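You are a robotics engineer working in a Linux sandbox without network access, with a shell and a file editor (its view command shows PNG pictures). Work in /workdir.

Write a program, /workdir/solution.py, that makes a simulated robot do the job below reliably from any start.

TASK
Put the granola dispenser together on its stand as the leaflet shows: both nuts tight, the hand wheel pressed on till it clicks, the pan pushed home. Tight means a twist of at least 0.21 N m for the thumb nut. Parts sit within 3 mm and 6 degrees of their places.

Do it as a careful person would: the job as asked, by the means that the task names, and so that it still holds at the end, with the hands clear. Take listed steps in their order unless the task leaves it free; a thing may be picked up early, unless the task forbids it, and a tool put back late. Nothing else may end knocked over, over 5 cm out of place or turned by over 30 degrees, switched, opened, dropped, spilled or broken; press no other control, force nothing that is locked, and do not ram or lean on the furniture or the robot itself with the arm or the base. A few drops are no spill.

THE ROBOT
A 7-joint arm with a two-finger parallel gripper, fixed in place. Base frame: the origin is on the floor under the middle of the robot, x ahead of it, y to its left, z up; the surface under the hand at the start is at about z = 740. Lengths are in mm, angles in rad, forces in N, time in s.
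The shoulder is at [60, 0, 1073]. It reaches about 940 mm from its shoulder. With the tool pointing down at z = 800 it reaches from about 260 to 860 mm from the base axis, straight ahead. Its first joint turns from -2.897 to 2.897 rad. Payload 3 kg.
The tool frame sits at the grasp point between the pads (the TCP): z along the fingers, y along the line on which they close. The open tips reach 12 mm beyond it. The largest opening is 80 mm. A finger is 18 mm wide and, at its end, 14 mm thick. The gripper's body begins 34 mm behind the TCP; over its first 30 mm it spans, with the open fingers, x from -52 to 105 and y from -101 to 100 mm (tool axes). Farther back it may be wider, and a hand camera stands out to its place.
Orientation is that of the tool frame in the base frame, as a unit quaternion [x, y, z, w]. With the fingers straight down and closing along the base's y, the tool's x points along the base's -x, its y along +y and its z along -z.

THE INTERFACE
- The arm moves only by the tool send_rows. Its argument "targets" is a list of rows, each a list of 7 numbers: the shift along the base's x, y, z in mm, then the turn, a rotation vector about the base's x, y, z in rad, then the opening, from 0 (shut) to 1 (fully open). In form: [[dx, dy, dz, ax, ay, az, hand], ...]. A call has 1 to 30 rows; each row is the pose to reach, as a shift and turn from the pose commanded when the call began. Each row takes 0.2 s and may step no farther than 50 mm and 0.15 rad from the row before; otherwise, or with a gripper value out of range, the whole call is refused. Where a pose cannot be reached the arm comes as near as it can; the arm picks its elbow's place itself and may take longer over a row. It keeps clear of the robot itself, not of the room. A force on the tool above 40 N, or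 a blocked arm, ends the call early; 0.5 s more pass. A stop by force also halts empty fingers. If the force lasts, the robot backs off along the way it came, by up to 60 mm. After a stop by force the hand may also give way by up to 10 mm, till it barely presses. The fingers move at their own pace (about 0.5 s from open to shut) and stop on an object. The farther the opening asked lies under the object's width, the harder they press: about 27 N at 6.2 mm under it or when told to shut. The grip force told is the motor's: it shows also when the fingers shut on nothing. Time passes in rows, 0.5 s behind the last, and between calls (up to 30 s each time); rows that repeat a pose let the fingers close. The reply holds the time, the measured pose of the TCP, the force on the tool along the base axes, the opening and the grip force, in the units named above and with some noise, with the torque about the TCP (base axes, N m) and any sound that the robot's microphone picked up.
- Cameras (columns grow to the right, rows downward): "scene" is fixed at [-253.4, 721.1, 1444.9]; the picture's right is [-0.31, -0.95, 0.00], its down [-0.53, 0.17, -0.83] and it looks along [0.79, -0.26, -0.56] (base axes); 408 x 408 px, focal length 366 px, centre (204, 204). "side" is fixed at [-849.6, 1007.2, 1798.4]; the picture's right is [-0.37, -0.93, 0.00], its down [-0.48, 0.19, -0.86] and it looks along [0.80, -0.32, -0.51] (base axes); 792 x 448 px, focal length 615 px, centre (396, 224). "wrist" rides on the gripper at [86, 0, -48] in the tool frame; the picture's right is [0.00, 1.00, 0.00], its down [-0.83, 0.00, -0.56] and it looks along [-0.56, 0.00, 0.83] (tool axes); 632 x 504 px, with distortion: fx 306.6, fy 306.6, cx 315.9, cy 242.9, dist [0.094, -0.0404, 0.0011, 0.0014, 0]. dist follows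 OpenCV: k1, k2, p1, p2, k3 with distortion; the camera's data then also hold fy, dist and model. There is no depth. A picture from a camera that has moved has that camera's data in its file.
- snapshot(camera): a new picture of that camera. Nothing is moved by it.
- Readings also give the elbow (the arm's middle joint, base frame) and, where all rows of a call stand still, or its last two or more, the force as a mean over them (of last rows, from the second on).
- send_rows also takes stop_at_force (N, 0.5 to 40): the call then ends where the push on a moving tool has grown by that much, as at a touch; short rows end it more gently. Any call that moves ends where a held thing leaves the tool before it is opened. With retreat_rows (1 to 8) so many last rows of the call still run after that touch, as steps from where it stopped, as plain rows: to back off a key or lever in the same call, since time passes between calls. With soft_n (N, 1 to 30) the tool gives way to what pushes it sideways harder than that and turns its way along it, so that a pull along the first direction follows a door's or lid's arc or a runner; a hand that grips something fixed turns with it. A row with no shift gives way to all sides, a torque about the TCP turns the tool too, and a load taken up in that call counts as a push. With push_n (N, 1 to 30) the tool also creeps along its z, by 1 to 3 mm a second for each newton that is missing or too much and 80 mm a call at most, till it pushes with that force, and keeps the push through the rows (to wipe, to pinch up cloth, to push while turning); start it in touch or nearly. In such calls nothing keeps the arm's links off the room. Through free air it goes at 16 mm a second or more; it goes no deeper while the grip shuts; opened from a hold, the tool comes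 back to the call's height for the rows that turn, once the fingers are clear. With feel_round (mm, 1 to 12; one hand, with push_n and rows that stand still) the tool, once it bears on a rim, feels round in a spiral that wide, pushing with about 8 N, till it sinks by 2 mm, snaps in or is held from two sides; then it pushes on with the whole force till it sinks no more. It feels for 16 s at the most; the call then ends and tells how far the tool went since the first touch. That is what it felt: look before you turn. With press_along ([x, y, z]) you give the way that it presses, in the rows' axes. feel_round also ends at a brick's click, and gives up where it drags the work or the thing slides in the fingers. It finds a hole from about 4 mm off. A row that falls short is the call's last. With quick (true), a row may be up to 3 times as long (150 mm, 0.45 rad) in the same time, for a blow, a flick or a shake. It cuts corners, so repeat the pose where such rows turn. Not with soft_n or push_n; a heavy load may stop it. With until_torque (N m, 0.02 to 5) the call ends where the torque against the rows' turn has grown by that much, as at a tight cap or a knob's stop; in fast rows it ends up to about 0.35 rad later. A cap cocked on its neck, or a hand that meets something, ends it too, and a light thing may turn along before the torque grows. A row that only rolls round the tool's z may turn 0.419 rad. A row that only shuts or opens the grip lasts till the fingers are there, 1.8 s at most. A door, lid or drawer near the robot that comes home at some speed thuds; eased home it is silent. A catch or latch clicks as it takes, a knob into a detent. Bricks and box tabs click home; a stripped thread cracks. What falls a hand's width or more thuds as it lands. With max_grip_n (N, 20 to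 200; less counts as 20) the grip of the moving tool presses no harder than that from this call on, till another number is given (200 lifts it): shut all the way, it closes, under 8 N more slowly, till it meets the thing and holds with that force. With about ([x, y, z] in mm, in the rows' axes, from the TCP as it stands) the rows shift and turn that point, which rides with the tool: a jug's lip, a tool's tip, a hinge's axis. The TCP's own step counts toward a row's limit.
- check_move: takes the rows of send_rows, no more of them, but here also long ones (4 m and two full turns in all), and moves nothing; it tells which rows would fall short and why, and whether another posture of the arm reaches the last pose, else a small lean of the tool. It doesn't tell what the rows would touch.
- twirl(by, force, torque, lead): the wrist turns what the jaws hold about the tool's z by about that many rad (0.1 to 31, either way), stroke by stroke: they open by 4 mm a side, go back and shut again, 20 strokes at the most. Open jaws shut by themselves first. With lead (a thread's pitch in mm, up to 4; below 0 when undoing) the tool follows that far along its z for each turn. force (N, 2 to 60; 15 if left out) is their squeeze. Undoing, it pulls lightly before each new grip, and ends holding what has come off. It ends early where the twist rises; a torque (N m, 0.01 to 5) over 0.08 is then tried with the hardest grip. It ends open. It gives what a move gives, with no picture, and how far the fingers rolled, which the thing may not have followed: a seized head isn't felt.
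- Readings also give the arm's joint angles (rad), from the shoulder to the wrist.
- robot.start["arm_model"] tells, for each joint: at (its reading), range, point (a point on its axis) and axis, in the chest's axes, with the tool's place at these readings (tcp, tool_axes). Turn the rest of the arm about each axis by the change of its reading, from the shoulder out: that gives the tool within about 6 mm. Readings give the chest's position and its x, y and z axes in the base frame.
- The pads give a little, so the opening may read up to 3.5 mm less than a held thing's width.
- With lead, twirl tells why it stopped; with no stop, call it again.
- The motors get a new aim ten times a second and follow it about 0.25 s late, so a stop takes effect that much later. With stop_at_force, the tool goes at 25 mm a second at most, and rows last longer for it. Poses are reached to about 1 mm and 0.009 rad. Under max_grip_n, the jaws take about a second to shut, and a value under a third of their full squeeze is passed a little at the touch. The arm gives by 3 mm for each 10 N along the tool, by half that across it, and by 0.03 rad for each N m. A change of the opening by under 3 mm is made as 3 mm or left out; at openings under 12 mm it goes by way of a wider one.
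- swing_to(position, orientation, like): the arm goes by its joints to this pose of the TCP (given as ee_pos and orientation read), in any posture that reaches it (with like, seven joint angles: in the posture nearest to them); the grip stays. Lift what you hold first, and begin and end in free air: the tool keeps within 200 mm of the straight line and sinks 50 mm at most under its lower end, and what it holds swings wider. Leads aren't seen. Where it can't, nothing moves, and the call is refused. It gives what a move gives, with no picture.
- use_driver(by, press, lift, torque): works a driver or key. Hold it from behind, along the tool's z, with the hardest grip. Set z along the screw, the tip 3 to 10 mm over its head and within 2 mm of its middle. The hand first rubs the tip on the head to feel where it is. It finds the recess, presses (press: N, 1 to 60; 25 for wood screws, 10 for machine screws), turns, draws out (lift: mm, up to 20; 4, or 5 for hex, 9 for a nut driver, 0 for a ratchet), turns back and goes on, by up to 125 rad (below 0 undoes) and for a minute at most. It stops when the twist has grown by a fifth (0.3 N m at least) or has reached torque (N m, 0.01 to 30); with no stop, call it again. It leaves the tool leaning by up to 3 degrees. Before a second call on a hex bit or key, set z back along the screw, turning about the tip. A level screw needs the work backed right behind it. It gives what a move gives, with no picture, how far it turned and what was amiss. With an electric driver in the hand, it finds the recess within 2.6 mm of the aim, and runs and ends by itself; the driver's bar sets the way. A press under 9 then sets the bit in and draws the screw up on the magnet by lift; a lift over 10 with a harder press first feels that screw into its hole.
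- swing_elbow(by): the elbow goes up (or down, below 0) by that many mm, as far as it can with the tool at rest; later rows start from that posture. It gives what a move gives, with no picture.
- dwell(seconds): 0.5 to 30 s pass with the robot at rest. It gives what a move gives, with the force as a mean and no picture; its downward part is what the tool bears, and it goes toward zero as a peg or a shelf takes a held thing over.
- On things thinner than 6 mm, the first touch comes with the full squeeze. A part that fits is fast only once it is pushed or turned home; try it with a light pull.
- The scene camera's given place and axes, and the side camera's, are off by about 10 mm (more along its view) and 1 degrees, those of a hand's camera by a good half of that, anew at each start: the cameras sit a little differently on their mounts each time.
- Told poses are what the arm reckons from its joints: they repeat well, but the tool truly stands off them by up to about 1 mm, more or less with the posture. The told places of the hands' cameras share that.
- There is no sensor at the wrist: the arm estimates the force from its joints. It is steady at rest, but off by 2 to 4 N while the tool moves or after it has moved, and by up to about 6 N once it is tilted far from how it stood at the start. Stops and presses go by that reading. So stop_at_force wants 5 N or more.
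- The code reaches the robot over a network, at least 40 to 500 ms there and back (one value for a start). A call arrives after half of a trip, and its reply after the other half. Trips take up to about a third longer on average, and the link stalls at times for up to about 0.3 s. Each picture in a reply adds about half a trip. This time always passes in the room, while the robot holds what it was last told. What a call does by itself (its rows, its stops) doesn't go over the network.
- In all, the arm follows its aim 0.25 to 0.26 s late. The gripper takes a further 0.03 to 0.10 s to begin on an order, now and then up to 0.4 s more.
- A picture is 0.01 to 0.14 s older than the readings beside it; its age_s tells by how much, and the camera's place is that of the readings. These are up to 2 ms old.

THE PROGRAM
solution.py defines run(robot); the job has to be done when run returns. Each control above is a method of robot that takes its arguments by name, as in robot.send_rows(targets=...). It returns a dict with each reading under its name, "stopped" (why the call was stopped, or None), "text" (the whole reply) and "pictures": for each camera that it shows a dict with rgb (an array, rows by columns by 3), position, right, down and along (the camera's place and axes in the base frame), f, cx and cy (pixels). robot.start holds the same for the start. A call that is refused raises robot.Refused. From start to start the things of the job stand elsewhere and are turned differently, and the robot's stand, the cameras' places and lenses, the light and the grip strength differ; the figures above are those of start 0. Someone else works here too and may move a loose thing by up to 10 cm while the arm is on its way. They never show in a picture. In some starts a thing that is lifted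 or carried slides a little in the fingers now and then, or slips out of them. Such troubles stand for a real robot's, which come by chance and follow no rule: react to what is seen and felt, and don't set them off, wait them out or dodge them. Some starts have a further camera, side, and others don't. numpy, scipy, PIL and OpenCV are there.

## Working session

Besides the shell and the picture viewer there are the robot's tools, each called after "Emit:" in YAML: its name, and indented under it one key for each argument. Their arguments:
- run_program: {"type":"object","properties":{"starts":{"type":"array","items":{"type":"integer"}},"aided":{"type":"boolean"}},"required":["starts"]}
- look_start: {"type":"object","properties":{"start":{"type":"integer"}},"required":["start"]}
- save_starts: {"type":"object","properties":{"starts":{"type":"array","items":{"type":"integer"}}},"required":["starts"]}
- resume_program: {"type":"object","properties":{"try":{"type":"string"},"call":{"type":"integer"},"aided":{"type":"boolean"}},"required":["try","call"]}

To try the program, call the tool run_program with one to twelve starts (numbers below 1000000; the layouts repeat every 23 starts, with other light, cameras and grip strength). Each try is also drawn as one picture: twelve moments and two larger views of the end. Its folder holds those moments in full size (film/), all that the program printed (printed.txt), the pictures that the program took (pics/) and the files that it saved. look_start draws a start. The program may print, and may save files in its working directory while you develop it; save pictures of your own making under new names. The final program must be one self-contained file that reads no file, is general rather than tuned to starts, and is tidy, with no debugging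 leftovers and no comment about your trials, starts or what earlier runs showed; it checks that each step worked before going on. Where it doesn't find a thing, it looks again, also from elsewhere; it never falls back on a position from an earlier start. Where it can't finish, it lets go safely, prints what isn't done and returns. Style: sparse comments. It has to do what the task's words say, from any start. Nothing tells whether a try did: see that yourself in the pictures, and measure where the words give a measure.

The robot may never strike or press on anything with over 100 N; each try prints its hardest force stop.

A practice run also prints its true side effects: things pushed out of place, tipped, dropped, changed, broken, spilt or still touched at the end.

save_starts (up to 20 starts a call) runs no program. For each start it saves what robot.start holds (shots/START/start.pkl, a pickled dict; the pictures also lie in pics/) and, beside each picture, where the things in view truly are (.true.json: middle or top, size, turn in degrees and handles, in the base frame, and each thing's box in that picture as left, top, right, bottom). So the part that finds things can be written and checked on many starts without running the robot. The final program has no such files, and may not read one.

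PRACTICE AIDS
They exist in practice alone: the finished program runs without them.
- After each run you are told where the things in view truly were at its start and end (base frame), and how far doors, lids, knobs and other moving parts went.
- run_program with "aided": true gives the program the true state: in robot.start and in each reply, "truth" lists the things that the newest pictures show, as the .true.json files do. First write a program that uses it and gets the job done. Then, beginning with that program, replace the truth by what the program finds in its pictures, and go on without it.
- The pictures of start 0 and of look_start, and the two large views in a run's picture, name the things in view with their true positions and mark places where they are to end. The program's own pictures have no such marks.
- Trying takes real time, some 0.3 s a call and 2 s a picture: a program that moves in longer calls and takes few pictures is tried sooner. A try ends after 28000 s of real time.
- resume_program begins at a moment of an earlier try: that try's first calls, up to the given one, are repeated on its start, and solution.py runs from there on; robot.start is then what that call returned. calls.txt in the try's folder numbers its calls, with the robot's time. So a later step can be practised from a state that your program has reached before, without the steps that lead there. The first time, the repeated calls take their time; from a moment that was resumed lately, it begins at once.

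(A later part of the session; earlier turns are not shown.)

```bash
cd /workdir && cat src/f_arm.py src/g_move.py src/h_cell.py
```

```text
# ---------------------------------------------------------------- the arm's geometry

def tool(point, heading, tilt=0.0):
    """A tool pose: the hand camera looks along the heading and the fingers lean that way by tilt."""
    return shift(*point) @ turn(Z * heading) @ turn(Y * (np.pi - tilt))


def back(T, distance):
    return T @ shift(z=-distance)


def raised(T, height):
    return shift(z=height) @ T


def skin(xs, ys, zs, r, step=11):
    """Balls of radius r that line a box."""
    axes = [np.linspace(a + r, b - r, max(2, int((b - a - 2 * r) / step + 1.8))) for a, b in (xs, ys, zs)]
    grid = np.stack(np.meshgrid(*axes, indexing='ij'), -1)
    shell = np.ones(grid.shape[:3], bool)
    shell[1:-1, 1:-1, 1:-1] = False
    return np.c_[grid[shell], np.full(shell.sum(), r)]


def hand_balls():
    camera = skin(both(13), both(13), (-28, 0), 4)
    camera[:, :3] = apply(shift(86, 0, -48) @ turn(Y * -0.596), camera[:, :3])
    balls = [skin(both(21), both(102), (-64, -34), 6), skin(both(27), both(100), (-100, -64), 12, 18),
             skin((-52, -20), both(19), (-88, -36), 5), camera]
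    balls.append([(x, 0, -92 + (x - 25) * 0.42, 9) for x in range(30, 90, 10)])
    balls.append([(30 * np.cos(a), 30 * np.sin(a), -112, 15) for a in np.arange(12) * np.pi / 6])
    balls.append([(0, 0, z, 46) for z in range(-140, -240, -22)] + [(0, -62, -120, 28), (0, 60, -100, 15)])
    return np.vstack(balls)


def finger_balls(opening):
    balls = [(x, opening / 2 + y, z, 3) for x in (-6, 0, 6) for y in (3, 11) for z in (9, 3, -3)]
    balls += [(x, opening / 2 + y, z, 5) for x in (-5.5, 5.5) for y, z in ((13, -11), (16, -19), (20, -27))]
    balls = np.array(balls, float)
    return np.vstack([balls, balls * [1, -1, 1, 1]])


def body_balls(solids):
    points = edge_points(solids, Z * 1e4, 10)[0]
    return np.c_[points, np.ones(len(points))]


def placed(T, balls):
    return np.c_[apply(T, balls[:, :3]), balls[:, 3]]


HAND = hand_balls()


class Kinematics:
    def __init__(self, start):
        model = start['arm_model']
        chest = shift(*start['chest position'])
        chest[:3, :3] = np.array(start['chest axes']).T
        self.zero = np.array(model['at'])
        self.low, self.high = np.array(model['range']).T + [[0.04], [-0.04]]
        self.points, self.axes = apply(chest, model['point']), unit(model['axis']) @ chest[:3, :3].T
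        self.home = shift(*model['tcp'])
        self.home[:3, :3] = Rotation.from_matrix(np.array(model['tool_axes']).T).as_matrix()
        self.home = chest @ self.home
        self.shoulder = self.points[0]

    def forward(self, q):
        """The tool's pose, and each joint's point and axis."""
        T, points, axes = np.eye(4), np.empty((7, 3)), np.empty((7, 3))
        for i in range(7):
            points[i], axes[i] = T[:3, :3] @ self.points[i] + T[:3, 3], T[:3, :3] @ self.axes[i]
            step = turn(self.axes[i] * (q[i] - self.zero[i]))
            step[:3, 3] = self.points[i] - step[:3, :3] @ self.points[i]
            T = T @ step
        return T @ self.home, points, axes

    def azimuth(self, point):
        return np.arctan2(point[1] - self.shoulder[1], point[0] - self.shoulder[0])

    def around(self, azimuth, radius, z):
        return np.array([self.shoulder[0] + radius * np.cos(azimuth), self.shoulder[1] + radius * np.sin(azimuth), z])

    def stretch(self, T):
        """The least distance from shoulder to wrist for this tool pose."""
        flange = T[:3, 3] - 207 * T[:3, 2] - self.shoulder
        along = flange @ T[:3, 2]
        return np.hypot(along, np.linalg.norm(flange - along * T[:3, 2]) - 88)

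    def within_reach(self, T, limit=700):
        inward = -unit(np.r_[T[:2, 3] - self.shoulder[:2], 0])
        for _ in range(12):
            T = shift(*inward * max(0, self.stretch(T) - limit)) @ T
        return T

    def solve(self, T, seed=None):
        """Joint angles for a pose, elbow up unless a seed is given; None if there are none."""
        if self.stretch(T) > 718:
            return None
        if seed is None:
            azimuth = self.azimuth(T[:3, 3] - 207 * T[:3, 2])
            roll = wrap(azimuth - np.arctan2(-T[0, 1], T[1, 1]) + 0.785) - 0.785
            seed = np.array([azimuth, 0.4, 0, 1.8, 0, 0.9, roll])
        q = np.array(seed, float)
        for _ in range(80):
            now, points, axes = self.forward(q)
            error = np.r_[(T[:3, 3] - now[:3, 3]) / 300, cv2.Rodrigues(T[:3, :3] @ now[:3, :3].T)[0][:, 0]]
            if np.abs(error).max() < 5e-4:
                return q
            J = np.vstack([np.cross(axes, now[:3, 3] - points).T / 300, axes.T]) * [1, 1, 0.25, 1, 1, 1, 1]
            step = J.T @ np.linalg.solve(J @ J.T + 2e-4 * np.eye(6), error) * [1, 1, 0.25, 1, 1, 1, 1]
            q = np.clip(q + step / max(1, np.abs(step).max() / 0.3), self.low, self.high)
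        return None

    def balls(self, q, on_tool):
        T, points, axes = self.forward(q)
        wrist, elbow, flange = points[4], points[3], T[:3, 3] - 207 * T[:3, 2]
        links = [wrist, (wrist + flange) / 2] + [wrist + k * (elbow - wrist) for k in (0.6, 0.75, 0.9, 1)]
        links += [wrist + 72 * axes[5] + k * (elbow - wrist) for k in (0, 0.15, 0.3, 0.45)]
        return np.vstack([placed(T, on_tool), np.c_[links, np.full(len(links), 58)]])


def clearance(balls, things, limit=60.0, floor=TABLE):
    """The least distance from the balls to the floor and to the (solids, pose) pairs."""
    least = min(limit, (balls[:, 2] - balls[:, 3]).min() - floor)
    low = balls[balls[:, 2] - balls[:, 3] < TABLE + 340 + limit]
    for solids, T in things:
        close = low[np.linalg.norm(low[:, :2] - T[:2, 3], axis=1) < 360]
        for solid in solids:
            if solid.drawn or not len(close):
                continue
            local = apply(inv(T @ solid.frame), close[:, :3])
            near = np.maximum(solid.lo - local, local - solid.hi).max(1) - close[:, 3] < least
            if near.any():
                least = min(least, (solid.distance(local[near]) - close[near, 3]).min())
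    return least


# ---------------------------------------------------------------- moving

class Failed(Exception):
    """A step that didn't work."""


class Slipped(Failed):
    """The held part has left the fingers."""


class Lost(Failed):
    """A part is nowhere to be seen."""


def blend(A, B, k):
    T = turn(rotvec(B @ inv(A)) * k) @ A
    T[:3, 3] = A[:3, 3] + (B[:3, 3] - A[:3, 3]) * k
    return T


def paced(poses, step, swing):
    """Resamples a run of poses into rows that speed up and slow down gently."""
    lengths = [max(d / step, a / swing) for d, a in map(gap, poses[:-1], poses[1:])]
    marks = np.r_[0, np.cumsum(np.maximum(lengths, 1e-6))]
    ramp = 3 if step > 8 else 1
    n = int(marks[-1] + ramp) if marks[-1] > 1 / ramp else 1
    speed = np.minimum(1, (np.minimum(np.arange(n), np.arange(n)[::-1]) + 1) / ramp)
    rows = []
    for s in np.cumsum(speed) / speed.sum() * marks[-1]:
        i = min(np.searchsorted(marks, s), len(poses) - 1)
        rows.append(blend(poses[i - 1], poses[i], (s - marks[i - 1]) / (marks[i] - marks[i - 1])))
    return rows


class Arm:
    """Keeps the measured pose, the commanded one (aim), and the hand camera's told and true mounts."""

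    def __init__(self, robot):
        self.robot, self.kin, self.grip, self.clicked = robot, Kinematics(robot.start), 1.0, False
        self.note(robot.start)
        self.told_mount = self.mount = inv(self.pose) @ camera_pose(robot.start['pictures']['wrist'])

    def note(self, reply):
        self.reply = reply
        self.pose = shift(*reply['ee_pos'])
        self.pose[:3, :3] = Rotation.from_quat(reply['orientation']).as_matrix()
        self.aim = self.pose
        self.joints, self.opening = np.array(reply['joint angles']), reply['opening']
        self.force, self.twist = np.array(reply['contact_force']), reply['wrist_torque'][2]
        self.listen(reply)
        if 'left the tool' in (reply.get('stopped') or ''):
            raise Slipped('it slipped out of the fingers')
        return reply

    def listen(self, reply):
        heard = reply['text'].partition('heard:')[2]
        self.clicked |= 'snap' in heard or 'click' in heard

    def send(self, poses, **options):
        """Runs through the poses; False if the arm was stopped or fell short."""
        for first in range(0, len(poses), 30):
            part = poses[first:first + 30]
            rows = [[*map(float, T[:3, 3] - self.aim[:3, 3]), *map(float, rotvec(T @ inv(self.aim))), self.grip]
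                    for T in part]
            try:
                reply = self.note(self.robot.send_rows(targets=rows, **options))
            except self.robot.Refused as refusal:
                raise Failed(f'a move was refused ({refusal})')
            distance, angle = gap(self.pose, part[-1])
            if reply['stopped'] or ('out of reach' in reply['text'] and distance > 3):
                return False
            if np.linalg.norm(self.force) > 4 and 'push_n' not in options:
                self.aim = part[-1]
            elif distance < 1.6 and angle < 0.02:
                self.aim = blend(part[-1], self.pose, 0.25)
        return True

    def line(self, T, step=20.0, **options):
        return self.send(paced([self.aim, T], step, min(0.1, step / 80)), **options)

    def set_opening(self, opening, **options):
        self.grip = float(np.clip(opening / 80, 0, 1))
        self.send([self.aim] * 3, **options)

    def roll(self, opening, start, angle, **options):
        """Sets the opening, goes to the start and turns about the tool's z."""
        self.grip = opening / 80
        steps = np.linspace(0, angle, int(abs(angle) / 0.37) + 2)
        lead = [self.aim] + paced([self.aim, start], 8, 0.1)
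        return self.send(lead + [start @ turn(Z * a) for a in steps[1:]], **options)

    def take_posture(self, joints):
        try:
            self.note(self.robot.swing_to(position=self.aim[:3, 3].tolist(), like=joints.tolist(),
                                          orientation=Rotation.from_matrix(self.aim[:3, :3]).as_quat().tolist()))
        except self.robot.Refused:
            pass

    def snapshot(self):
        reply = self.robot.snapshot(camera='wrist')
        self.listen(reply)
        picture = reply['pictures']['wrist']
        self.pose = camera_pose(picture) @ inv(self.told_mount)
        return View(picture, self.pose, self.pose @ self.mount, self.opening)


# ---------------------------------------------------------------- the work place

JOINT_WEIGHTS = np.array([1, 1, 1, 1, 0.5, 0.5, 0.2])
ALL_ROUND = ((2.7, -0.5, 290), (1.3, -0.2, 290), (0, 0.25, 300), (-1.4, -0.2, 290))
EASIEST_FIRST = ('paddle', 'tag', 'collar', 'hopper', 'lid', 'cover', 'housing', 'wheel', 'pan', 'left nut',
                 'right nut', 'spout')
SIDES = ((-0.7, 0.1), (0.7, 0.1), (0, 0.3), (1.6, -0.1), (-1.6, -0.1), (0, -0.5), (2.7, -0.4), (0.8, -0.5))


def turns(name):
    """The turns about its axis that leave a part as it was."""
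    return [turn(Z * a) for a in np.arange(24 if kind(name) in ROUND else 1) * np.pi / 12]


def grounded(name, pose):
    """The pose of a part, put on the table if it is all but there."""
    height = lowest(name, pose) - TABLE
    return raised(pose, -height) if height < 1.2 else pose


class Cell:
    """What stands where, and the arm's ways between it."""

    def __init__(self, robot):
        self.arm = Arm(robot)
        self.kin = self.arm.kin
        self.poses, self.mounted, self.clues, self.balked = {}, {}, {}, []
        self.held = self.in_hand = self.table = None

    def things(self, *without):
        poses = {**self.poses, **{name: self.poses['stand'] @ T for name, T in self.mounted.items()}}
        return [(SOLIDS[kind(name)], T) for name, T in poses.items() if name not in without]

    def on_tool(self):
        balls = [HAND, finger_balls(self.arm.opening)]
        if self.held:
            balls.append(placed(self.in_hand, body_balls(SOLIDS[kind(self.held)])))
        return np.vstack(balls)

    def routes(self, start, goal):
        def hub(T, radius, z):
            azimuth = self.kin.azimuth(T[:3, 3])
            return shift(*self.kin.around(azimuth, radius, z) - T[:3, 3]) @ T

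        def above(T, z):
            return self.kin.within_reach(raised(T, max(0, z - T[2, 3])))

        def exits(T):
            return T, raised(T, 60), back(T, 60), shift(*140 * unit(T[:3, 0] * [1, 1, 0])) @ T

        yield []
        top = max(start[2, 3], goal[2, 3])
        for z in (top, top + 40, top + 90, top + 150, top + 230, TABLE + 400):
            yield from ([above(start, z)], [above(goal, z)], [above(start, z), above(goal, z)])
            for a, b in product(exits(start), exits(goal)):
                yield [a, hub(a, 500, max(z, TABLE + 180)), hub(b, 500, max(z, TABLE + 180)), b]
                yield [a, above(a, z), above(b, z), b]

    def wander(self, first, last, leg):
        """The stops of a free way, found by growing random legs from both ends till they meet."""
        random, ways = np.random.default_rng(0), ([[first]], [[last]])
        for side in 300 * (0, 1):
            way = ways[side][random.integers(len(ways[side]))]
            T = shift(*random.normal(40 * Z, 70)) @ self.kin.forward(way[-1])[0] @ turn(random.normal(0, 0.2, 3))
            q = self.kin.solve(self.kin.within_reach(T))
            if q is not None and leg(tuple(way[-1]), tuple(q)):
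                ways[side].append(way + [q])
                other = min(ways[1 - side], key=lambda w: np.abs((w[-1] - q) * JOINT_WEIGHTS).max())
                if leg(tuple(q), tuple(other[-1])):
                    return (way + [q] + other[::-1])[::-1 if side else 1]
        return [None]

    def plan(self, goal, margin, thorough=False):
        """Joint angles along a way that keeps the margin, or near its ends what room there is; None if none does."""
        start, on_tool, things = self.arm.aim, self.on_tool(), self.things()
        first, last = self.kin.solve(start), self.kin.solve(goal)
        if first is None or abs(first[6] - self.arm.joints[6]) > 2:
            first = self.kin.solve(start, self.arm.joints)
        if last is None:
            return None
        first = self.arm.joints if first is None else first
        ends = [(self.kin.forward(q)[0], clearance(self.kin.balls(q, on_tool), things)) for q in (first, last)]
        if ends[1][1] < 0:
            return None

        def is_clear(q):
            T = self.kin.forward(q)[0]
            need = min(margin, *(room - 2 + 0.15 * gap(T, end)[0] for end, room in ends))
            return clearance(self.kin.balls(q, on_tool), things, margin + 1) >= need

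        @cache
        def leg(a, b):
            path = list(np.linspace(a, b, int(np.abs(np.subtract(b, a) * JOINT_WEIGHTS).max() / 0.03) + 2)[1:])
            return path if all(map(is_clear, path[::-5] + path)) else None

        routes = ([first, *(self.kin.solve(T) for T in vias if T is not start and T is not goal), last]
                  for vias in self.routes(start, goal))
        for stops in [self.wander(first, last, leg)] if thorough else routes:
            if all(q is not None for q in stops):
                legs = list(zip(map(tuple, stops), map(tuple, stops[1:])))
                if all(leg(a, b) for a, b in legs):
                    return [q for a, b in legs for q in leg(a, b)]
        return None

    def travel(self, goal):
        """Goes to a pose by a way that keeps clear of everything known."""
        path = self.plan(goal, 30) or self.plan(goal, 14) or self.plan(goal, 6) or self.plan(goal, 8, True)
        if not path:
            raise Failed('no free way')
        poses = [self.arm.aim] + [self.kin.forward(q)[0] for q in path[:-1]] + [goal]
        self.move(paced(poses, 30 if self.held else 40, 0.12))
        if np.abs(self.arm.joints - path[-1]).max() > 0.4:
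            self.arm.take_posture(path[-1])

    def move(self, poses):
        if not self.arm.send(poses):
            raise Failed(f"the arm was stopped ({self.arm.reply['stopped'] or 'out of reach'})")

    def line(self, T, step=20.0):
        self.move(paced([self.arm.aim, T], step, min(0.1, step / 80)))

    def viewpoint(self, point, swing, tilt, distance):
        """The tool pose that aims the camera at a point."""
        T = tool(np.zeros(3), self.kin.azimuth(point) + swing, tilt)
        return self.kin.within_reach(shift(*point - apply(T @ self.arm.mount, Z * distance)) @ T)

    def look_from(self, T):
        self.travel(T)
        return self.arm.snapshot()

    def look_at(self, point, distance, ways, count, *without):
        """Pictures of a point from the first few ways (swing, tilt) that leave room and show it."""
        views = []
        for way, farther in product(ways, (0, 50, 100)):
            T = self.viewpoint(point, *way, distance + farther)
            joints, (axis, eye) = self.kin.solve(T), (T @ self.arm.mount)[:3, 2:].T
            if joints is None or unit(point - eye) @ axis < 0.9 or any(gap(T, view.tool)[1] < 0.1 for view in views):
                continue
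            free = cast(self.things(*without), eye, unit(point - eye)[None])[0][0] > np.linalg.norm(point - eye) - 35
            if free and clearance(self.kin.balls(joints, self.on_tool()), self.things()) > 25 and self.plan(T, 14):
                views.append(self.look_from(T))
            if len(views) == count:
                break
        return views

    def overview(self, azimuth, radius=500):
        poses = (tool(self.kin.around(a, radius, TABLE + 370), a) for a in azimuth + np.array([-0.42, 0, 0.42]))
        return [self.look_from(T) for T in poses if self.plan(T, 6)]

    def find_stand(self, views):
        self.table = Tabletop(views)
        for view in views[1:] + views[:1]:
            ahead = self.kin.azimuth(view.tool[:3, 3])
            rests = [turn(Z * (ahead - np.pi / 2 + yaw)) for yaw in np.arange(-0.8, 0.81, 0.08)]
            places = spots('stand', [view], [], self.table, self.kin.around(ahead, 700, 0), 280, 4)
            pose, mark = seek('stand', [view], [], self.table, places, rests)
            if mark > 0.5:
                self.poses['stand'] = pose
                return True
        return False

    def remount(self, mount, views):
        self.arm.mount = mount
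        for view in views:
            view.place_camera(view.tool @ mount)

    def calibrate(self, views):
        """Fits the stand together with the hand camera's mount; gives the share of edges in the worst view."""
        solids, stand, rows, shifts = SOLIDS['stand'], self.poses['stand'], [np.eye(5) * 0.1], [np.zeros(5)]
        for view in views:
            guess = rough_poses(solids, view, [], self.table, stand[:3, 3], 27, [turn(Z * yaw_of(stand))])[0]
            pose, share = fit(solids, guess, [view], ON_TABLE, step=5)
            ray = pose[:3, 3] + 60 * Z - view.camera[:3, 3]
            along_ray = np.c_[np.eye(2), -ray[:2] / ray[2]]
            rows.append(share ** 2 * np.c_[np.eye(2), -along_ray @ view.tool[:3, :3]])
            shifts.append(share ** 2 * (pose - stand)[:2, 3])
        error = np.linalg.lstsq(np.vstack(rows), np.concatenate(shifts), rcond=None)[0]
        self.remount(shift(*error[2:]) @ self.arm.mount, views)
        stand = fit(solids, level(*stand[:2, 3] + error[:2], TABLE, yaw_of(stand)), views, ON_TABLE * [1, 1, 0.05, 1, 1, 1],
                    reaches=(12, 9, 6, 4, 3, 2, 2), play=np.array([6, 6, 6, 0.012, 0.012, 0.012]))[0]
        self.remount(inv(views[0].tool) @ views[0].camera, views)
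        self.poses['stand'] = stand
        return [fit(solids, stand, [view], FIXED / 100, reaches=[2])[1] for view in views]

    def measure_stand(self, views):
        """Looks at the stand from all round, to know its place and the camera's mount to a fraction of a mm."""
        self.poses['leaflet'] = seek_leaflet(views, self.poses['stand'], self.table)
        centre = apply(self.poses['stand'], Z * 90)
        poses = (self.viewpoint(centre, *way) for way in ALL_ROUND)
        close = [self.look_from(T) for T in poses if self.plan(T, 6)]
        if len(close) < 3 or not any(min(self.calibrate(views + close)[len(views):]) > 0.6 for _ in range(3)):
            return False
        self.poses['leaflet'] = seek_leaflet(views + close, self.poses['stand'], self.table)
        return True

    def survey(self):
        """Finds the stand and the parts, beginning where the scene camera looks."""
        scene = self.arm.robot.start['pictures']['scene']
        eye, along = np.array(scene['position']), np.array(scene['along'])
        first = self.kin.azimuth(eye + along * (TABLE - eye[2]) / along[2])
        for azimuth in first + np.array([0, 0.15, -0.15, -0.8, 0.8]):
            self.arm.mount = self.arm.told_mount
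            views = self.overview(azimuth)
            if views and self.find_stand(views) and self.measure_stand(views):
                break
        else:
            raise Failed('the stand was not found')
        centre = self.poses['stand'][:3, 3]
        for name in 2 * EASIEST_FIRST:
            if name not in self.poses:
                self.search(name, views, centre, 520)
        for name in EASIEST_FIRST:
            if name not in self.poses:
                with suppress(Failed):
                    self.relocate(name)

    def holder(self, name):
        """The block that a part stands in, if any."""
        block = HOLDERS.get(name)
        return block if block in self.poses and gap(self.poses[name], self.poses[block])[0] < 8 else None

    def record(self, name, pose):
        """Notes a pose; of several that look alike, the one with its x level or along the stand's."""
        if kind(name) in ROUND and abs(pose[2, 2]) < 0.995:
            pose = pose @ turn(Z * np.arctan2(-pose[2, 0], pose[2, 1]))
        elif REPEATS.get(name) == 2 and pose[:3, 0] @ self.poses['stand'][:3, 0] < 0:
            pose = pose @ turn(Z * np.pi)
        self.poses[name] = grounded(name, pose)

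    def forget(self, name):
        if name in self.poses:
            self.clues[name] = [self.poses.pop(name)]

    def search(self, name, views, centre, radius, fallen=False, ruled_out=(), least=0.58):
        """Notes where a loose part is, on the table round a centre or else on the stand; False if it isn't seen."""
        holder = None if fallen else HOLDERS.get(name)
        what = holder or kind(name)
        others = [*self.things(name, holder), *ruled_out]
        if radius:
            places = spots(what, views, others, self.table, centre, radius, 12)
        else:
            places = ledges(what, views, others, self.poses['stand'])
        pose, mark = seek(what, views, others, self.table, places, rests_of(what, fallen))
        if mark < least:
            return False
        self.record(holder or name, pose)
        if holder:
            self.poses[name] = raised(self.poses[holder], PERCH[name])
        return True

    def study(self, name, centre, guesses):
        """Looks at a part from two sides and near by; gives its pose, near one of the guesses, and a mark."""
        views = self.look_at(centre, 150 + 3 * MARKS[kind(name)][2], SIDES, 2, name)
        if not views:
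            return guesses[0], 0.0
        pose, mark = seek_closely(kind(name), views, self.things(name), self.table, guesses)
        if pose is None:
            return guesses[0], 0.0
        return top_up(pose, views) if name == 'tag' else pose, mark - 0.15 * (len(views) < 2)

    def inspect(self, name, rough):
        """Looks closely at where a loose part seems to lie; gives its pose and a mark."""
        centre = apply(rough, middle(name))
        foot = shift(*centre[:2], max(TABLE, lowest(name, rough) - 8))
        return self.study(name, centre, [foot @ T for T in rests_of(kind(name), True)])

    def lookouts(self, name):
        """Pictures to search, with a centre and a radius: where the part was, the whole table, and the stand."""
        for way, pose in product(((0, -0.2), (0.7, 0.0)), self.clues.get(name, [])):
            spot = np.r_[pose[:2, 3], TABLE]
            yield self.look_at(spot, 400, [way, (0, -0.6)], 1), spot, 190
        stand = self.poses['stand'][:3, 3]
        yield self.overview(self.kin.azimuth(stand) + 0.1), stand, 650
        for *way, distance in ALL_ROUND[::-1]:
            views = self.look_at(stand + 70 * Z, distance + 40, [way], 1, 'stand', *self.mounted)
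            yield views, stand, 0
            yield views, stand, 260
        for swing, radius in ((-0.25, 380), (0.3, 580)):
            yield self.overview(self.kin.azimuth(stand) + swing, radius), stand, 650

    def sightings(self, name):
        """Rough poses at which a part may be: its last one, then plain finds, then faint ones."""
        if len(self.clues.get(name, [])) == 1:
            yield self.clues[name][0]
        pictures, ruled_out = tee(self.lookouts(name)), []
        for least, lookouts in zip((0.6, 0.38), pictures):
            for views, centre, radius in lookouts:
                for fallen in (False, True, True)[:3 if views else 0]:
                    if self.search(name, views, centre, radius, fallen, ruled_out, least):
                        pose = self.poses.pop(name)
                        yield pose
                        box = Box(*[both(0.8 * MARKS[kind(name)][2] + 5)] * 3, 'table')
                        ruled_out.append(([box], shift(*apply(pose, middle(name)))))
                    elif fallen:
                        break

    def relocate(self, name):
        """Looks for a part till it is seen beyond doubt, or else takes the best of the doubtful finds."""
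        self.forget(name)
        best, best_mark = None, 0.62
        for rough in self.sightings(name):
            pose, mark = self.inspect(name, rough)
            if mark > best_mark:
                best, best_mark = pose, mark
            if mark > 0.705:
                break
        if best is None:
            raise Lost('it was not found')
        self.record(name, best)
```

```bash
cd /workdir && cat src/i_grips.py src/j_plan.py src/k_hand.py
```

```text
# ---------------------------------------------------------------- grips and seats

class Grip:
    """A tool pose in a part's frame, the part's width there, and the pose and opening with which to come."""

    def __init__(self, pose, width, opening, cost):
        self.pose = self.entry = pose
        self.width, self.opening, self.cost = width, min(opening, 80), cost

    def askew(self, vector, cost):
        """The same grip entered askew: the part turns into it as the fingers shut."""
        grip = Grip(self.pose, self.width, self.opening, self.cost + cost)
        grip.entry = shift(*self.pose[:3, 3]) @ turn(vector) @ shift(*-self.pose[:3, 3]) @ self.pose
        return grip


def pinches(point, headings, tilts, width, floor, cost=0.0):
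    """Grips at each heading and tilt, raised so that the fingers' corners stay above the floor."""
    grips = []
    for heading, tilt, room in product(headings, np.radians(tilts), (8, 4)):
        z = max(point[2], floor + 12 * np.cos(tilt) + 8.7 * abs(np.sin(tilt)))
        grips.append(Grip(tool((*point[:2], z), heading, tilt), width, width + 2 * room,
                          cost + 2.3 * abs(tilt) + (8 - room) / 4))
    return grips


LENGTHWISE, CROSSWISE = (0, np.pi), (np.pi / 2, -np.pi / 2)
SLIGHT, STEEP = (0, 10, -10, 20, -20), (0, 10, 20, 25, 30, 35, -10, -20, -30, -35, -40, -45, -50, -55)

GRIPS = {
    'spout': pinches((0, 0, 40), [0], SLIGHT, 48, 28.5),
    'housing': pinches((0, 0, 29), LENGTHWISE, SLIGHT, 58, 2),
    'paddle': pinches((0, 0, 44), CROSSWISE, SLIGHT, 25.6, 31) + pinches((0, 0, 42), LENGTHWISE, [0], 47.4, 30, 1),
    'cover': pinches((0, 0, 28), LENGTHWISE, SLIGHT, 58, 2),
    'nut': pinches((0, 0, 15), [0], [0], 28, 2),
    'wheel': pinches((0, 0, 18), [0], (-40, -45), 36.6, 2.5),
    'collar': pinches((0, 0, 26), [0], SLIGHT, 57, 15),
    'hopper': pinches((0, 51, 96), [0], STEEP, 4, 0) + pinches((0, -51, 96), [0], STEEP, 4, 0),
    'lid': pinches((0, 0, 28), [0], STEEP, 21.8, 16.5),
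    'tag': pinches((-16, 0, 37), [0], (5, 10, 15, 20, 30), 4, 20)
    + pinches((-16, 0, 37), [np.pi], (-10, -20, -30, -40), 4, 20),
    'pan': pinches((0, -64, 0), [np.pi / 2], (15, 20), 26, 2),
}
GRIPS['tag'] += [grip.askew(X * a, 30 * a) for grip in GRIPS['tag'][::2] for a in np.radians((5, 10, 16, 22, 27))]

# Holds by which a thing that can't be taken where it stands is slid over the table.
DRAWS = {name: pinches((0, 0, z), headings, STEEP, width, 2.5) for name, z, headings, width in (
    ('spout', 18, [0], 37), ('housing', 18, LENGTHWISE, 58), ('cover', 16, LENGTHWISE, 58), ('nut', 14, [0], 28),
    ('wheel', 17, [0], 36.6), ('collar', 20, [0], 57), ('paddle', 24, CROSSWISE, 46.4))}
DRAWS['lid'] = GRIPS['lid']
DRAWS['pan'] = [grip for y, width in ((-58.5, 22), (48.8, 2.5))
                for grip in pinches((0, y, 0), LENGTHWISE, STEEP, width, 3.5)]
DRAWS['block'] = pinches((0, 0, 14), CROSSWISE, STEEP + (5, 15, -15), 70, 2)[::2]
DRAWS['block'] += [grip.askew(Z * 0.17, 1.5) for grip in DRAWS['block']]

# Where a part that lies badly may be pinched: point, the axis along which the fingers shut, and width.
WAISTS = {name: [((0, y, z), X, width)] for name, y, z, width in (
    ('spout', 0, 36, 48), ('nut', 0, 15, 28.4), ('wheel', 0, 18, 36.6), ('collar', 0, 21, 57), ('tag', 0, 33, 50),
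    ('hopper', 0, 2, 38.8), ('paddle', 0, 21, 46.4), ('pan', -62, 8, 26), ('lid', 0, 28, 21.8), ('cover', 0, 28, 58))}
WAISTS['spout'] += [((0, 0, 20), Z, 40)]
WAISTS['collar'] += [((0, 0, 11.5), Z, 23)]
WAISTS['paddle'] += [((0, 0, 42), Y, 47.4), ((0, -42, 21), X, 12)]
WAISTS['pan'] += [((0, -60, 8), Z, 12.3)]
WAISTS['tag'] += [((0, 0, 7), X, 50), ((0, 0, 20), X, 50)]
WAISTS['cover'] += [((0, 0, 20), Y, 58)]
WAISTS['housing'] = [((0, 0, 22), Y, 58)]
for k in (-1, 1):
    WAISTS['tag'] += [((k * 16, 0, 20), Z, 40), ((k * 18, 0, 32), Y, 4), ((k * 18, 0, 8), Y, 4)]
    WAISTS['cover'] += [((0, k * 12, 20), X, 58.6), ((0, k * 18, 15), X, 58.6), ((0, k * 20, 20), Z, 40),
                        ((k * 50, 0, 3.8), Z, 7.6), ((k * 50, 0, 3.8), Y, 19.8)]
    WAISTS['housing'] += [((0, k * 20, z), X, 58.8) for z in (12, 22, 32)]
    WAISTS['housing'] += [((18, k * 22, 22), Z, 44), ((k * 64, 0, 22), Y, 20.6), ((k * 64, 0, 22), Z, 44)]

# How far tipped, in degrees, it may be let go: it then settles upright, on its side or on its head.
RELEASES = dict.fromkeys(WAISTS, (0, 7, 14, 90, 100, 180)) | {
    'tag': (0, 90, 140), 'pan': (0, 15, 30, 45, 60, 70, 180), 'lid': (0, 15, 30), 'paddle': (0, 7, 14)}

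# The way of the fingertips that lift the upturned lid by its rim and tip it over: ahead of its middle, and up.
FLIP = [(-64.3, 16.5)] + [(44 - 98 * np.cos(a), 2 + 98 * np.sin(a)) for a in np.radians(range(26, 117, 10))]

AXLE = 152.0
SEATS = {
    'spout': shift(z=87.3), 'housing': shift(z=115), 'paddle': shift(z=AXLE - PADDLE_AXIS),
    'cover': shift(z=159), 'left nut': shift(-STUD_X, 0, 167.2), 'right nut': shift(STUD_X, 0, 167.2),
    'wheel': shift(0, -35, AXLE) @ turn(X * np.pi / 2), 'collar': shift(z=185.3), 'hopper': shift(z=188),
    'lid': shift(z=292.2), 'pan': shift(0, 2, 8.3), 'tag': shift(SLOT_X, SLOT_Y, 12),
}

# Where each part is first put: the pan is set between its rails and slid home from there.
SLIDE = 38.0
FIRST = {**SEATS, 'pan': shift(y=-SLIDE) @ SEATS['pan']}

# How far from its seat a part begins to go in.
ENTRY = {'spout': 27, 'housing': 68, 'paddle': 28, 'cover': 24, 'nut': 16, 'wheel': 17, 'collar': 14, 'hopper': 21,
         'lid': 8, 'pan': 6.5, 'tag': 11.5}

# How high a part that is hard to see in the fingers may seem to stand when it has been pressed home.
ROUGHLY_SEEN = {'hopper': 4.5, 'tag': 3.5}

# The force with which a part that sits tight is pressed home.
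PUSH = {'wheel': 30, 'collar': 28, 'hopper': 15, 'lid': 25, 'tag': 15}


# ---------------------------------------------------------------- choosing grips

class Planner(Cell):
    def pose_cost(self, T, opening, things, way=None):
        """How awkward a tool pose is, with the last stretch of its way in; inf if it can't be taken."""
        q = self.kin.solve(T) if clearance(placed(T, HAND), []) > 2.5 else None
        if q is None:
            return np.inf
        body, tips, fingers = 20, 3, finger_balls(opening)
        for distance in (0, 12, 30, 64):
            at = back(T, distance) if way is None else shift(*way * distance) @ T
            joints = self.kin.solve(at, q)
            if joints is None:
                return np.inf
            body = clearance(self.kin.balls(joints, HAND), things, body)
            tips = clearance(placed(at, fingers), things, tips)
            if body < 2.5 or tips < 0.5:
                return np.inf
        stretch = max(0, self.kin.stretch(T) - 690) / 16
        stop = max(0, 0.3 - min((q - self.kin.low).min(), (self.kin.high - q).min())) * 8
        balked = sum(d < 12 and a < 0.15 for d, a in (gap(T, other) for other in self.balked))
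        return 12 / body + (3 - tips) * 0.5 + stretch ** 2 + stop + 0.15 * abs(q[6]) + 4 * balked

    def best_turn(self, name, pose, grip_pose, opening, things, way=None):
        """The cheapest of a part's equal poses for this grip, with its cost."""
        things = things + [(SOLIDS[kind(name)], pose)]
        options = [pose @ T for T in turns(name)]
        costs = [self.pose_cost(T @ grip_pose, opening, things, way) for T in options]
        return min(costs), options[int(np.argmin(costs))]

    def choose_grip(self, name, pose, target, things, limit=np.inf):
        """The cost of the grip that serves best both at the part's pose and at its target, and that grip."""
        best = limit, None, None
        for grip in sorted(GRIPS[kind(name)], key=lambda g: g.cost):
            if grip.cost + 1.2 > best[0]:
                break
            cost, turned = self.best_turn(name, pose, grip.entry, grip.opening, things)
            if cost + grip.cost < best[0]:
                cost += self.best_turn(name, target, grip.pose, grip.width + 8, self.things(name), target[:3, 2])[0]
                if cost + grip.cost < best[0]:
                    best = cost + grip.cost, grip, turned
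        return best

    def choose_draw(self, name, target):
        """A hold on a part or its block, and a slide over the table after which the part can be taken."""
        mover = self.holder(name) or name
        start, things = self.poses[mover], self.things(name, mover)
        holds = []
        for grip in DRAWS.get(kind(mover), []):
            cost, pose = self.best_turn(mover, start, grip.entry, grip.opening, self.things(mover))
            holds.append((cost + grip.cost, grip, pose))
        holds = sorted((hold for hold in holds if hold[0] < np.inf), key=lambda hold: hold[0])[:4]
        body = body_balls(SOUGHT.get(mover, SOLIDS[kind(mover)]))
        inward, best = self.kin.azimuth(start[:3, 3]) + np.pi, (np.inf, None, None, None)
        lengths, spins = ((40, 25), (0, 0.2, 0.4)) if mover != name else ((70, 110, 150, 35), (0, 0.5, -0.5))
        for spin, swerve, length in product(spins, (0, -0.5, 0.5, -1, 1), lengths):
            way = length * np.array([np.cos(inward + swerve), np.sin(inward + swerve), 0])
            slides = [shift(*start[:3, 3] + k * way) @ turn(Z * k * spin) @ shift(*-start[:3, 3])
                      for k in np.linspace(0, 1, 7)[1:]]
            if any(clearance(placed(T @ start, body), things, 5, 0) < 4 for T in slides):
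                continue
            for cost, grip, pose in holds:
                ends = pose @ grip.entry, slides[-1] @ pose @ grip.pose
                cost = max(cost, *(grip.cost + self.pose_cost(blend(*ends, k), grip.opening, things)
                                   for k in (0.33, 0.67, 1)))
                if cost < best[0]:
                    rest = things + [(SOLIDS[mover], slides[-1] @ start)] if mover != name else things
                    cost += self.choose_grip(name, slides[-1] @ self.poses[name], target, rest, best[0] - cost)[0]
                    if cost < best[0] - 0.3:
                        best = cost, grip, pose, slides[-1]
                    break
        return best

    def free_spots(self, name):
        """The roomiest places on the table that are within easy reach."""
        ahead, things, found = self.kin.azimuth(self.poses['stand'][:3, 3]), self.things(name), []
        for swing, radius in product(np.arange(-1, 1.01, 0.1), range(420, 740, 40)):
            spot = self.kin.around(ahead + swing, radius, TABLE)
            if self.table.margin(spot) > 75:
                found.append((clearance(np.r_[spot + 15 * Z, 0][None], things, 130, 0) - abs(radius - 580) / 6, spot))
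        return [spot for _, spot in sorted(found, key=lambda f: -f[0])[:3]]

    def choose_rest(self, name, grip_pose, opening, tips, spots, limit=np.inf):
        """The cost of setting a held part down, tipped as little as can be, and the pose in which to let it go."""
        best, things = (limit, None), self.things(name)
        for tip in sorted({k * np.radians(tip) for tip in tips for k in (1, -1)}, key=abs):
            rest = lying(name, tip)
            lift = max(0, *(room - clearance(placed(rest @ grip_pose, balls), [], floor=0)
                            for balls, room in ((HAND, 4), (finger_balls(opening), 1))))
            if lift > (1 if name == 'tag' and not tip else 7):
                continue
            for spot, yaw in product(spots, np.arange(18) * np.pi / 9):
                pose = level(*spot + lift * Z, self.kin.azimuth(spot) + yaw) @ rest
                # A part that stays tipped is best taken again with its top towards the robot.
                cost = 14 * abs(tip) + 0.4 * lift + (abs(tip) > 1.2) * 2 * (1 + np.sin(yaw) * np.sign(tip))
                if cost + 1 < best[0]:
                    cost += self.pose_cost(pose @ grip_pose, opening, things)
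                    best = min(best, (cost, pose), key=lambda option: option[0])
        return best

    def choose_righting(self, name):
        """A grip on a part that lies badly, and a free place where that grip leaves it nearer to upright."""
        pose, spots, best, holds = self.poses[name], self.free_spots(name), (np.inf, None, None, None), []
        for point, axis, width in WAISTS[kind(name)]:
            at, across = apply(pose, point), pose[:3, :3] @ axis
            frame = level(*at, np.arctan2(across[1], across[0])) @ turn(Y * -np.arcsin(np.clip(across[2], -1, 1)))
            grips = pinches(np.zeros(3), CROSSWISE, STEEP, width, lowest(name, pose) + 1 - at[2])
            for grip in grips if abs(across[2]) < 0.6 else ():
                grip.pose = grip.entry = inv(pose) @ frame @ grip.pose
                cost, turned = self.best_turn(name, pose, grip.pose, grip.opening, self.things(name))
                holds.append((cost + grip.cost + np.linalg.norm(point - middle(name)) / 30, grip, turned))
        for cost, grip, turned in sorted(holds, key=lambda hold: hold[0]):
            if cost < best[0]:
                tips = RELEASES[kind(name)]
                more, target = self.choose_rest(name, grip.pose, grip.width + 9, tips, spots, best[0] - cost)
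                if target is not None:
                    best = cost + more, grip, turned, target
        return best

    def choose_flip(self, name):
        """The tool poses that tip the upturned lid over to where there is room for it."""
        things, body, best = self.things(name), body_balls(SOLIDS[name]), (np.inf, None)
        for heading in np.arange(24) * np.pi / 12:
            frame = level(*apply(self.poses[name], middle(name))[:2], TABLE, heading)
            poses, landing = [frame @ tool((s, 0, z), np.pi, -np.pi / 4) for s, z in FLIP], apply(frame, 130 * X)
            room = min(clearance(placed(frame @ shift(x=s), body), things, 30, 0) for s in (65, 130))
            if self.table.margin(landing) > 80:
                cost = max(self.pose_cost(T, 16, things) for T in poses[::3]) - room / 3
                cost += np.linalg.norm(landing - self.kin.shoulder) / 100
                best = min(best, (cost, poses), key=lambda option: option[0])
        return best[1]


# ---------------------------------------------------------------- picking and placing

class Handler(Planner):
    def confirm(self, name, view):
        """Refits a loose part in a close view; False if it isn't where it was."""
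        holder = self.holder(name)
        for what in (holder, name) if holder else (name,):
            guess = raised(self.poses[holder], PERCH[name]) if holder and what == name else self.poses[what]
            pose, mark = judge(SOUGHT.get(what, SOLIDS[kind(what)]), guess, [view], self.things(name, holder),
                               self.table, reaches=(12, 8, 5, 3, 2), step=2.0)
            if mark < 0.42:
                return False
            self.poses[what] = grounded(what, pose)
        return True

    def grasp(self, name, mover, grip, turned):
        """Looks at a thing once more and shuts the fingers on it; False if it wasn't there to be held."""
        arm, turning = self.arm, inv(self.poses[mover]) @ turned
        arm.set_opening(grip.opening)
        self.balked.append(turned @ grip.entry)
        view = self.look_from(back(turned @ grip.entry, 60))
        if not self.confirm(name, view):
            self.forget(name)
            return False
        T = self.poses[mover] @ turning @ grip.entry
        if gap(T, turned @ grip.entry)[0] > 8 or self.pose_cost(T, grip.opening - 1, self.things()) == np.inf:
            return False
        self.line(back(T, 55), 10)
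        if arm.line(back(T, 30), 5, stop_at_force=8):
            arm.line(T, 2.5, stop_at_force=7)
        if gap(arm.pose, T)[0] < 2.5:
            arm.set_opening(0)
            if -4.5 < arm.opening - grip.width < 3 and arm.opening > 0.3:
                self.balked.pop()
                return True
            arm.set_opening(grip.opening)
        arm.line(back(arm.pose, 60))
        self.forget(name)
        return False

    def draw(self, name, grip, turned, slide):
        """Slides a part, or the block that it stands in, to where the part can be taken."""
        mover = self.holder(name) or name
        if self.grasp(name, mover, grip, turned):
            start = self.arm.aim
            self.arm.line(raised(slide @ turned @ grip.pose, 0.7), 8)
            for what in {name, mover}:
                self.poses[what] = self.arm.pose @ inv(start @ inv(grip.entry) @ grip.pose) @ self.poses[what]
            self.arm.set_opening(grip.opening)
            self.line(back(self.arm.aim, 60))

    def lift(self, name, grip, turned):
        """Grips a part and lifts it clear; False if it wasn't there to be held."""
        if not self.grasp(name, name, grip, turned):
            return False
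        self.held, self.in_hand, self.grip = name, inv(grip.pose), grip
        self.forget(name)
        self.line(raised(self.arm.aim, 14), 4)
        self.line(raised(self.arm.aim, max(45, ENTRY[kind(name)])), 15)
        return True

    def set_down(self, target):
        name = self.held
        self.travel(raised(target @ inv(self.in_hand), 35))
        self.sight()
        self.line(raised(target @ inv(self.in_hand), 8), 6)
        self.arm.line(target @ inv(self.in_hand), 1, stop_at_force=6)
        self.poses[name] = target
        self.let_go()
        self.relocate(name)

    def flip(self, name):
        poses = self.choose_flip(name)
        if not poses:
            self.forget(name)
            raise Failed('there is no room to turn it over')
        self.arm.set_opening(16)
        self.travel(back(poses[0], 60))
        self.line(back(poses[0], 20), 8)
        self.arm.line(poses[0], 2.5, stop_at_force=7)
        self.arm.send(paced([self.arm.aim] + poses[1:], 4, 0.1), stop_at_force=10)
        del self.poses[name]
        self.line(back(self.arm.aim, 40))
        self.poses[name] = shift(*poses[-1][:2, 3], TABLE)
        self.relocate(name)

    def put_aside(self):
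        name = self.held
        target = self.choose_rest(name, inv(self.in_hand), self.grip.width + 9, range(0, 181, 10), self.free_spots(name))[1]
        if target is None:
            raise Failed('there is no place to set it down')
        self.set_down(target)

    def pick(self, name):
        """Takes a part with a grip that suits its place; if need be it is first stood up or drawn nearer."""
        target = self.poses['stand'] @ FIRST[name]
        for _ in range(10):
            if name not in self.poses:
                self.relocate(name)
            if name == 'lid' and self.poses[name][2, 2] < -0.8:
                self.flip(name)
                continue
            cost, grip, turned = self.choose_grip(name, self.poses[name], target, self.things(name))
            upright = self.poses[name][2, 2] > 0.9
            if cost > 6 and upright:
                other, *draw = self.choose_draw(name, target)
                if other < cost:
                    self.draw(name, *draw)
                    continue
            if cost > (30 if upright else 8):
                other, *righting, rest = self.choose_righting(name)
                if other < 2 * cost:
                    if self.lift(name, *righting):
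                        self.set_down(rest)
                    continue
            if grip is None:
                self.forget(name)
                raise Failed('no grip within reach')
            if self.lift(name, grip, turned):
                return
        raise Failed('it could not be gripped')

    def assembly(self, without=None):
        return sum((moved(SOLIDS[kind(name)], T) for name, T in self.mounted.items() if name != without),
                   SOLIDS['stand'])

    def sight(self):
        """Measures, in one picture, how the part lies in the fingers and where the stand is."""
        view = self.arm.snapshot()
        solids = SOLIDS[kind(self.held)]
        if self.held == 'tag' and self.grip.width < 10:
            self.in_hand = seek_edge_on(view, self.table, self.in_hand)
        else:
            self.in_hand = seek_in_hand(solids, view, self.things(), self.table, self.in_hand)[0]
        others = [(solids, view.tool @ self.in_hand)] + self.things('stand', *self.mounted)
        stand, share = fit(self.assembly(), self.poses['stand'], [view], FIXED, others, (5, 3, 2), 2.0)
        if share > 0.4:
            self.poses['stand'] = stand

    def tool_at(self, seat, height=0.0):
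        """The tool pose that holds the part this high over its seat."""
        return self.poses['stand'] @ seat @ shift(z=height) @ inv(self.in_hand)

    def height_over(self, seat):
        return (inv(self.poses['stand'] @ seat) @ self.arm.pose @ self.in_hand)[2, 3]

    def turned_seat(self, seat):
        """The seat, turned as suits the held part best."""
        stand = self.poses['stand']
        cost, pose = self.best_turn(self.held, stand @ seat, inv(self.in_hand), self.grip.width + 8, self.things(),
                                    (stand @ seat)[:3, 2])
        if cost == np.inf:
            raise Failed('its place is out of reach')
        return inv(stand) @ pose

    def bring(self, seat, height):
        """Carries the part to this height over its seat and lines it up."""
        self.travel(self.tool_at(seat, height + 25))
        self.sight()
        self.line(self.tool_at(seat, height), 8)
        self.sight()

    def lower(self, seat, entry, force=6):
        """Lowers the part into its seat, slowly where it may touch; gives the height at which it stopped."""
        self.line(self.tool_at(seat, entry + 3), 3)
        before, height = np.inf, entry + 3
        while height > 0.8 and before - height > 1:
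            heights = [height]
            while heights[-1] > -3:
                heights.append(heights[-1] - (1.2 if heights[-1] > entry - 5 or heights[-1] < 6 else 2.5))
            self.arm.send([self.tool_at(seat, h) for h in heights[1:]], stop_at_force=force)
            before, height = height, self.height_over(seat)
        return height

    def feel(self, seat):
        """Feels round for the way in, and goes on there; gives the height reached."""
        way = -(self.poses['stand'] @ seat)[:3, 2]
        self.arm.send([self.arm.aim] * 2, push_n=7, feel_round=3, press_along=way.tolist())
        self.arm.aim = self.arm.pose
        return self.height_over(seat)

    def press(self, seat, force):
        """Pushes the part on into its seat, then eases off."""
        heights = np.arange(self.height_over(seat) - 0.5, -12, -0.8)
        self.arm.send([self.tool_at(seat, h) for h in heights], stop_at_force=force)
        height = self.height_over(seat)
        self.arm.line(self.tool_at(seat, height + 0.8), 2)
        return height

    def insert(self, seat, enough):
        """Takes the held part into its seat till it stands no higher than is enough; gives that height."""
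        entry = ENTRY[kind(self.held)]
        self.bring(seat, entry + 8)
        for _ in range(5):
            height = self.lower(seat, entry)
            if height > (entry - 3 if kind(self.held) in PUSH else enough):
                height = self.feel(seat)
            if enough < height < entry - 3 and kind(self.held) in PUSH:
                height = self.press(seat, PUSH[kind(self.held)])
                enough = ROUGHLY_SEEN.get(self.held, enough)
            if height < enough:
                return height
            self.line(self.tool_at(seat, entry + 6), 6)
            self.sight()
        raise Failed('it does not go in')

    def let_go(self):
        self.held = None
        self.arm.set_opening(self.grip.width + 9)
        self.line(back(self.arm.aim, 12), 5)
        self.line(back(self.arm.aim, 40))

    def measure(self, name, spread=SEATED):
        """Where a mounted part is seen on the stand, and the share of its edges found."""
        view, seat, solids = self.arm.snapshot(), self.mounted[name], SOLIDS[kind(name)]
        rest = self.assembly(name)
        stand, share = fit(rest, self.poses['stand'], [view], FIXED, [(solids, self.poses['stand'] @ seat)],
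                           (5, 3, 2), 2.0)
        stand = stand if share > 0.4 else self.poses['stand']
        pose, share = fit(solids, stand @ seat, [view], spread, [(rest, stand)], (10, 6, 4, 3, 2), 1.5)
        return inv(stand) @ pose, share
```

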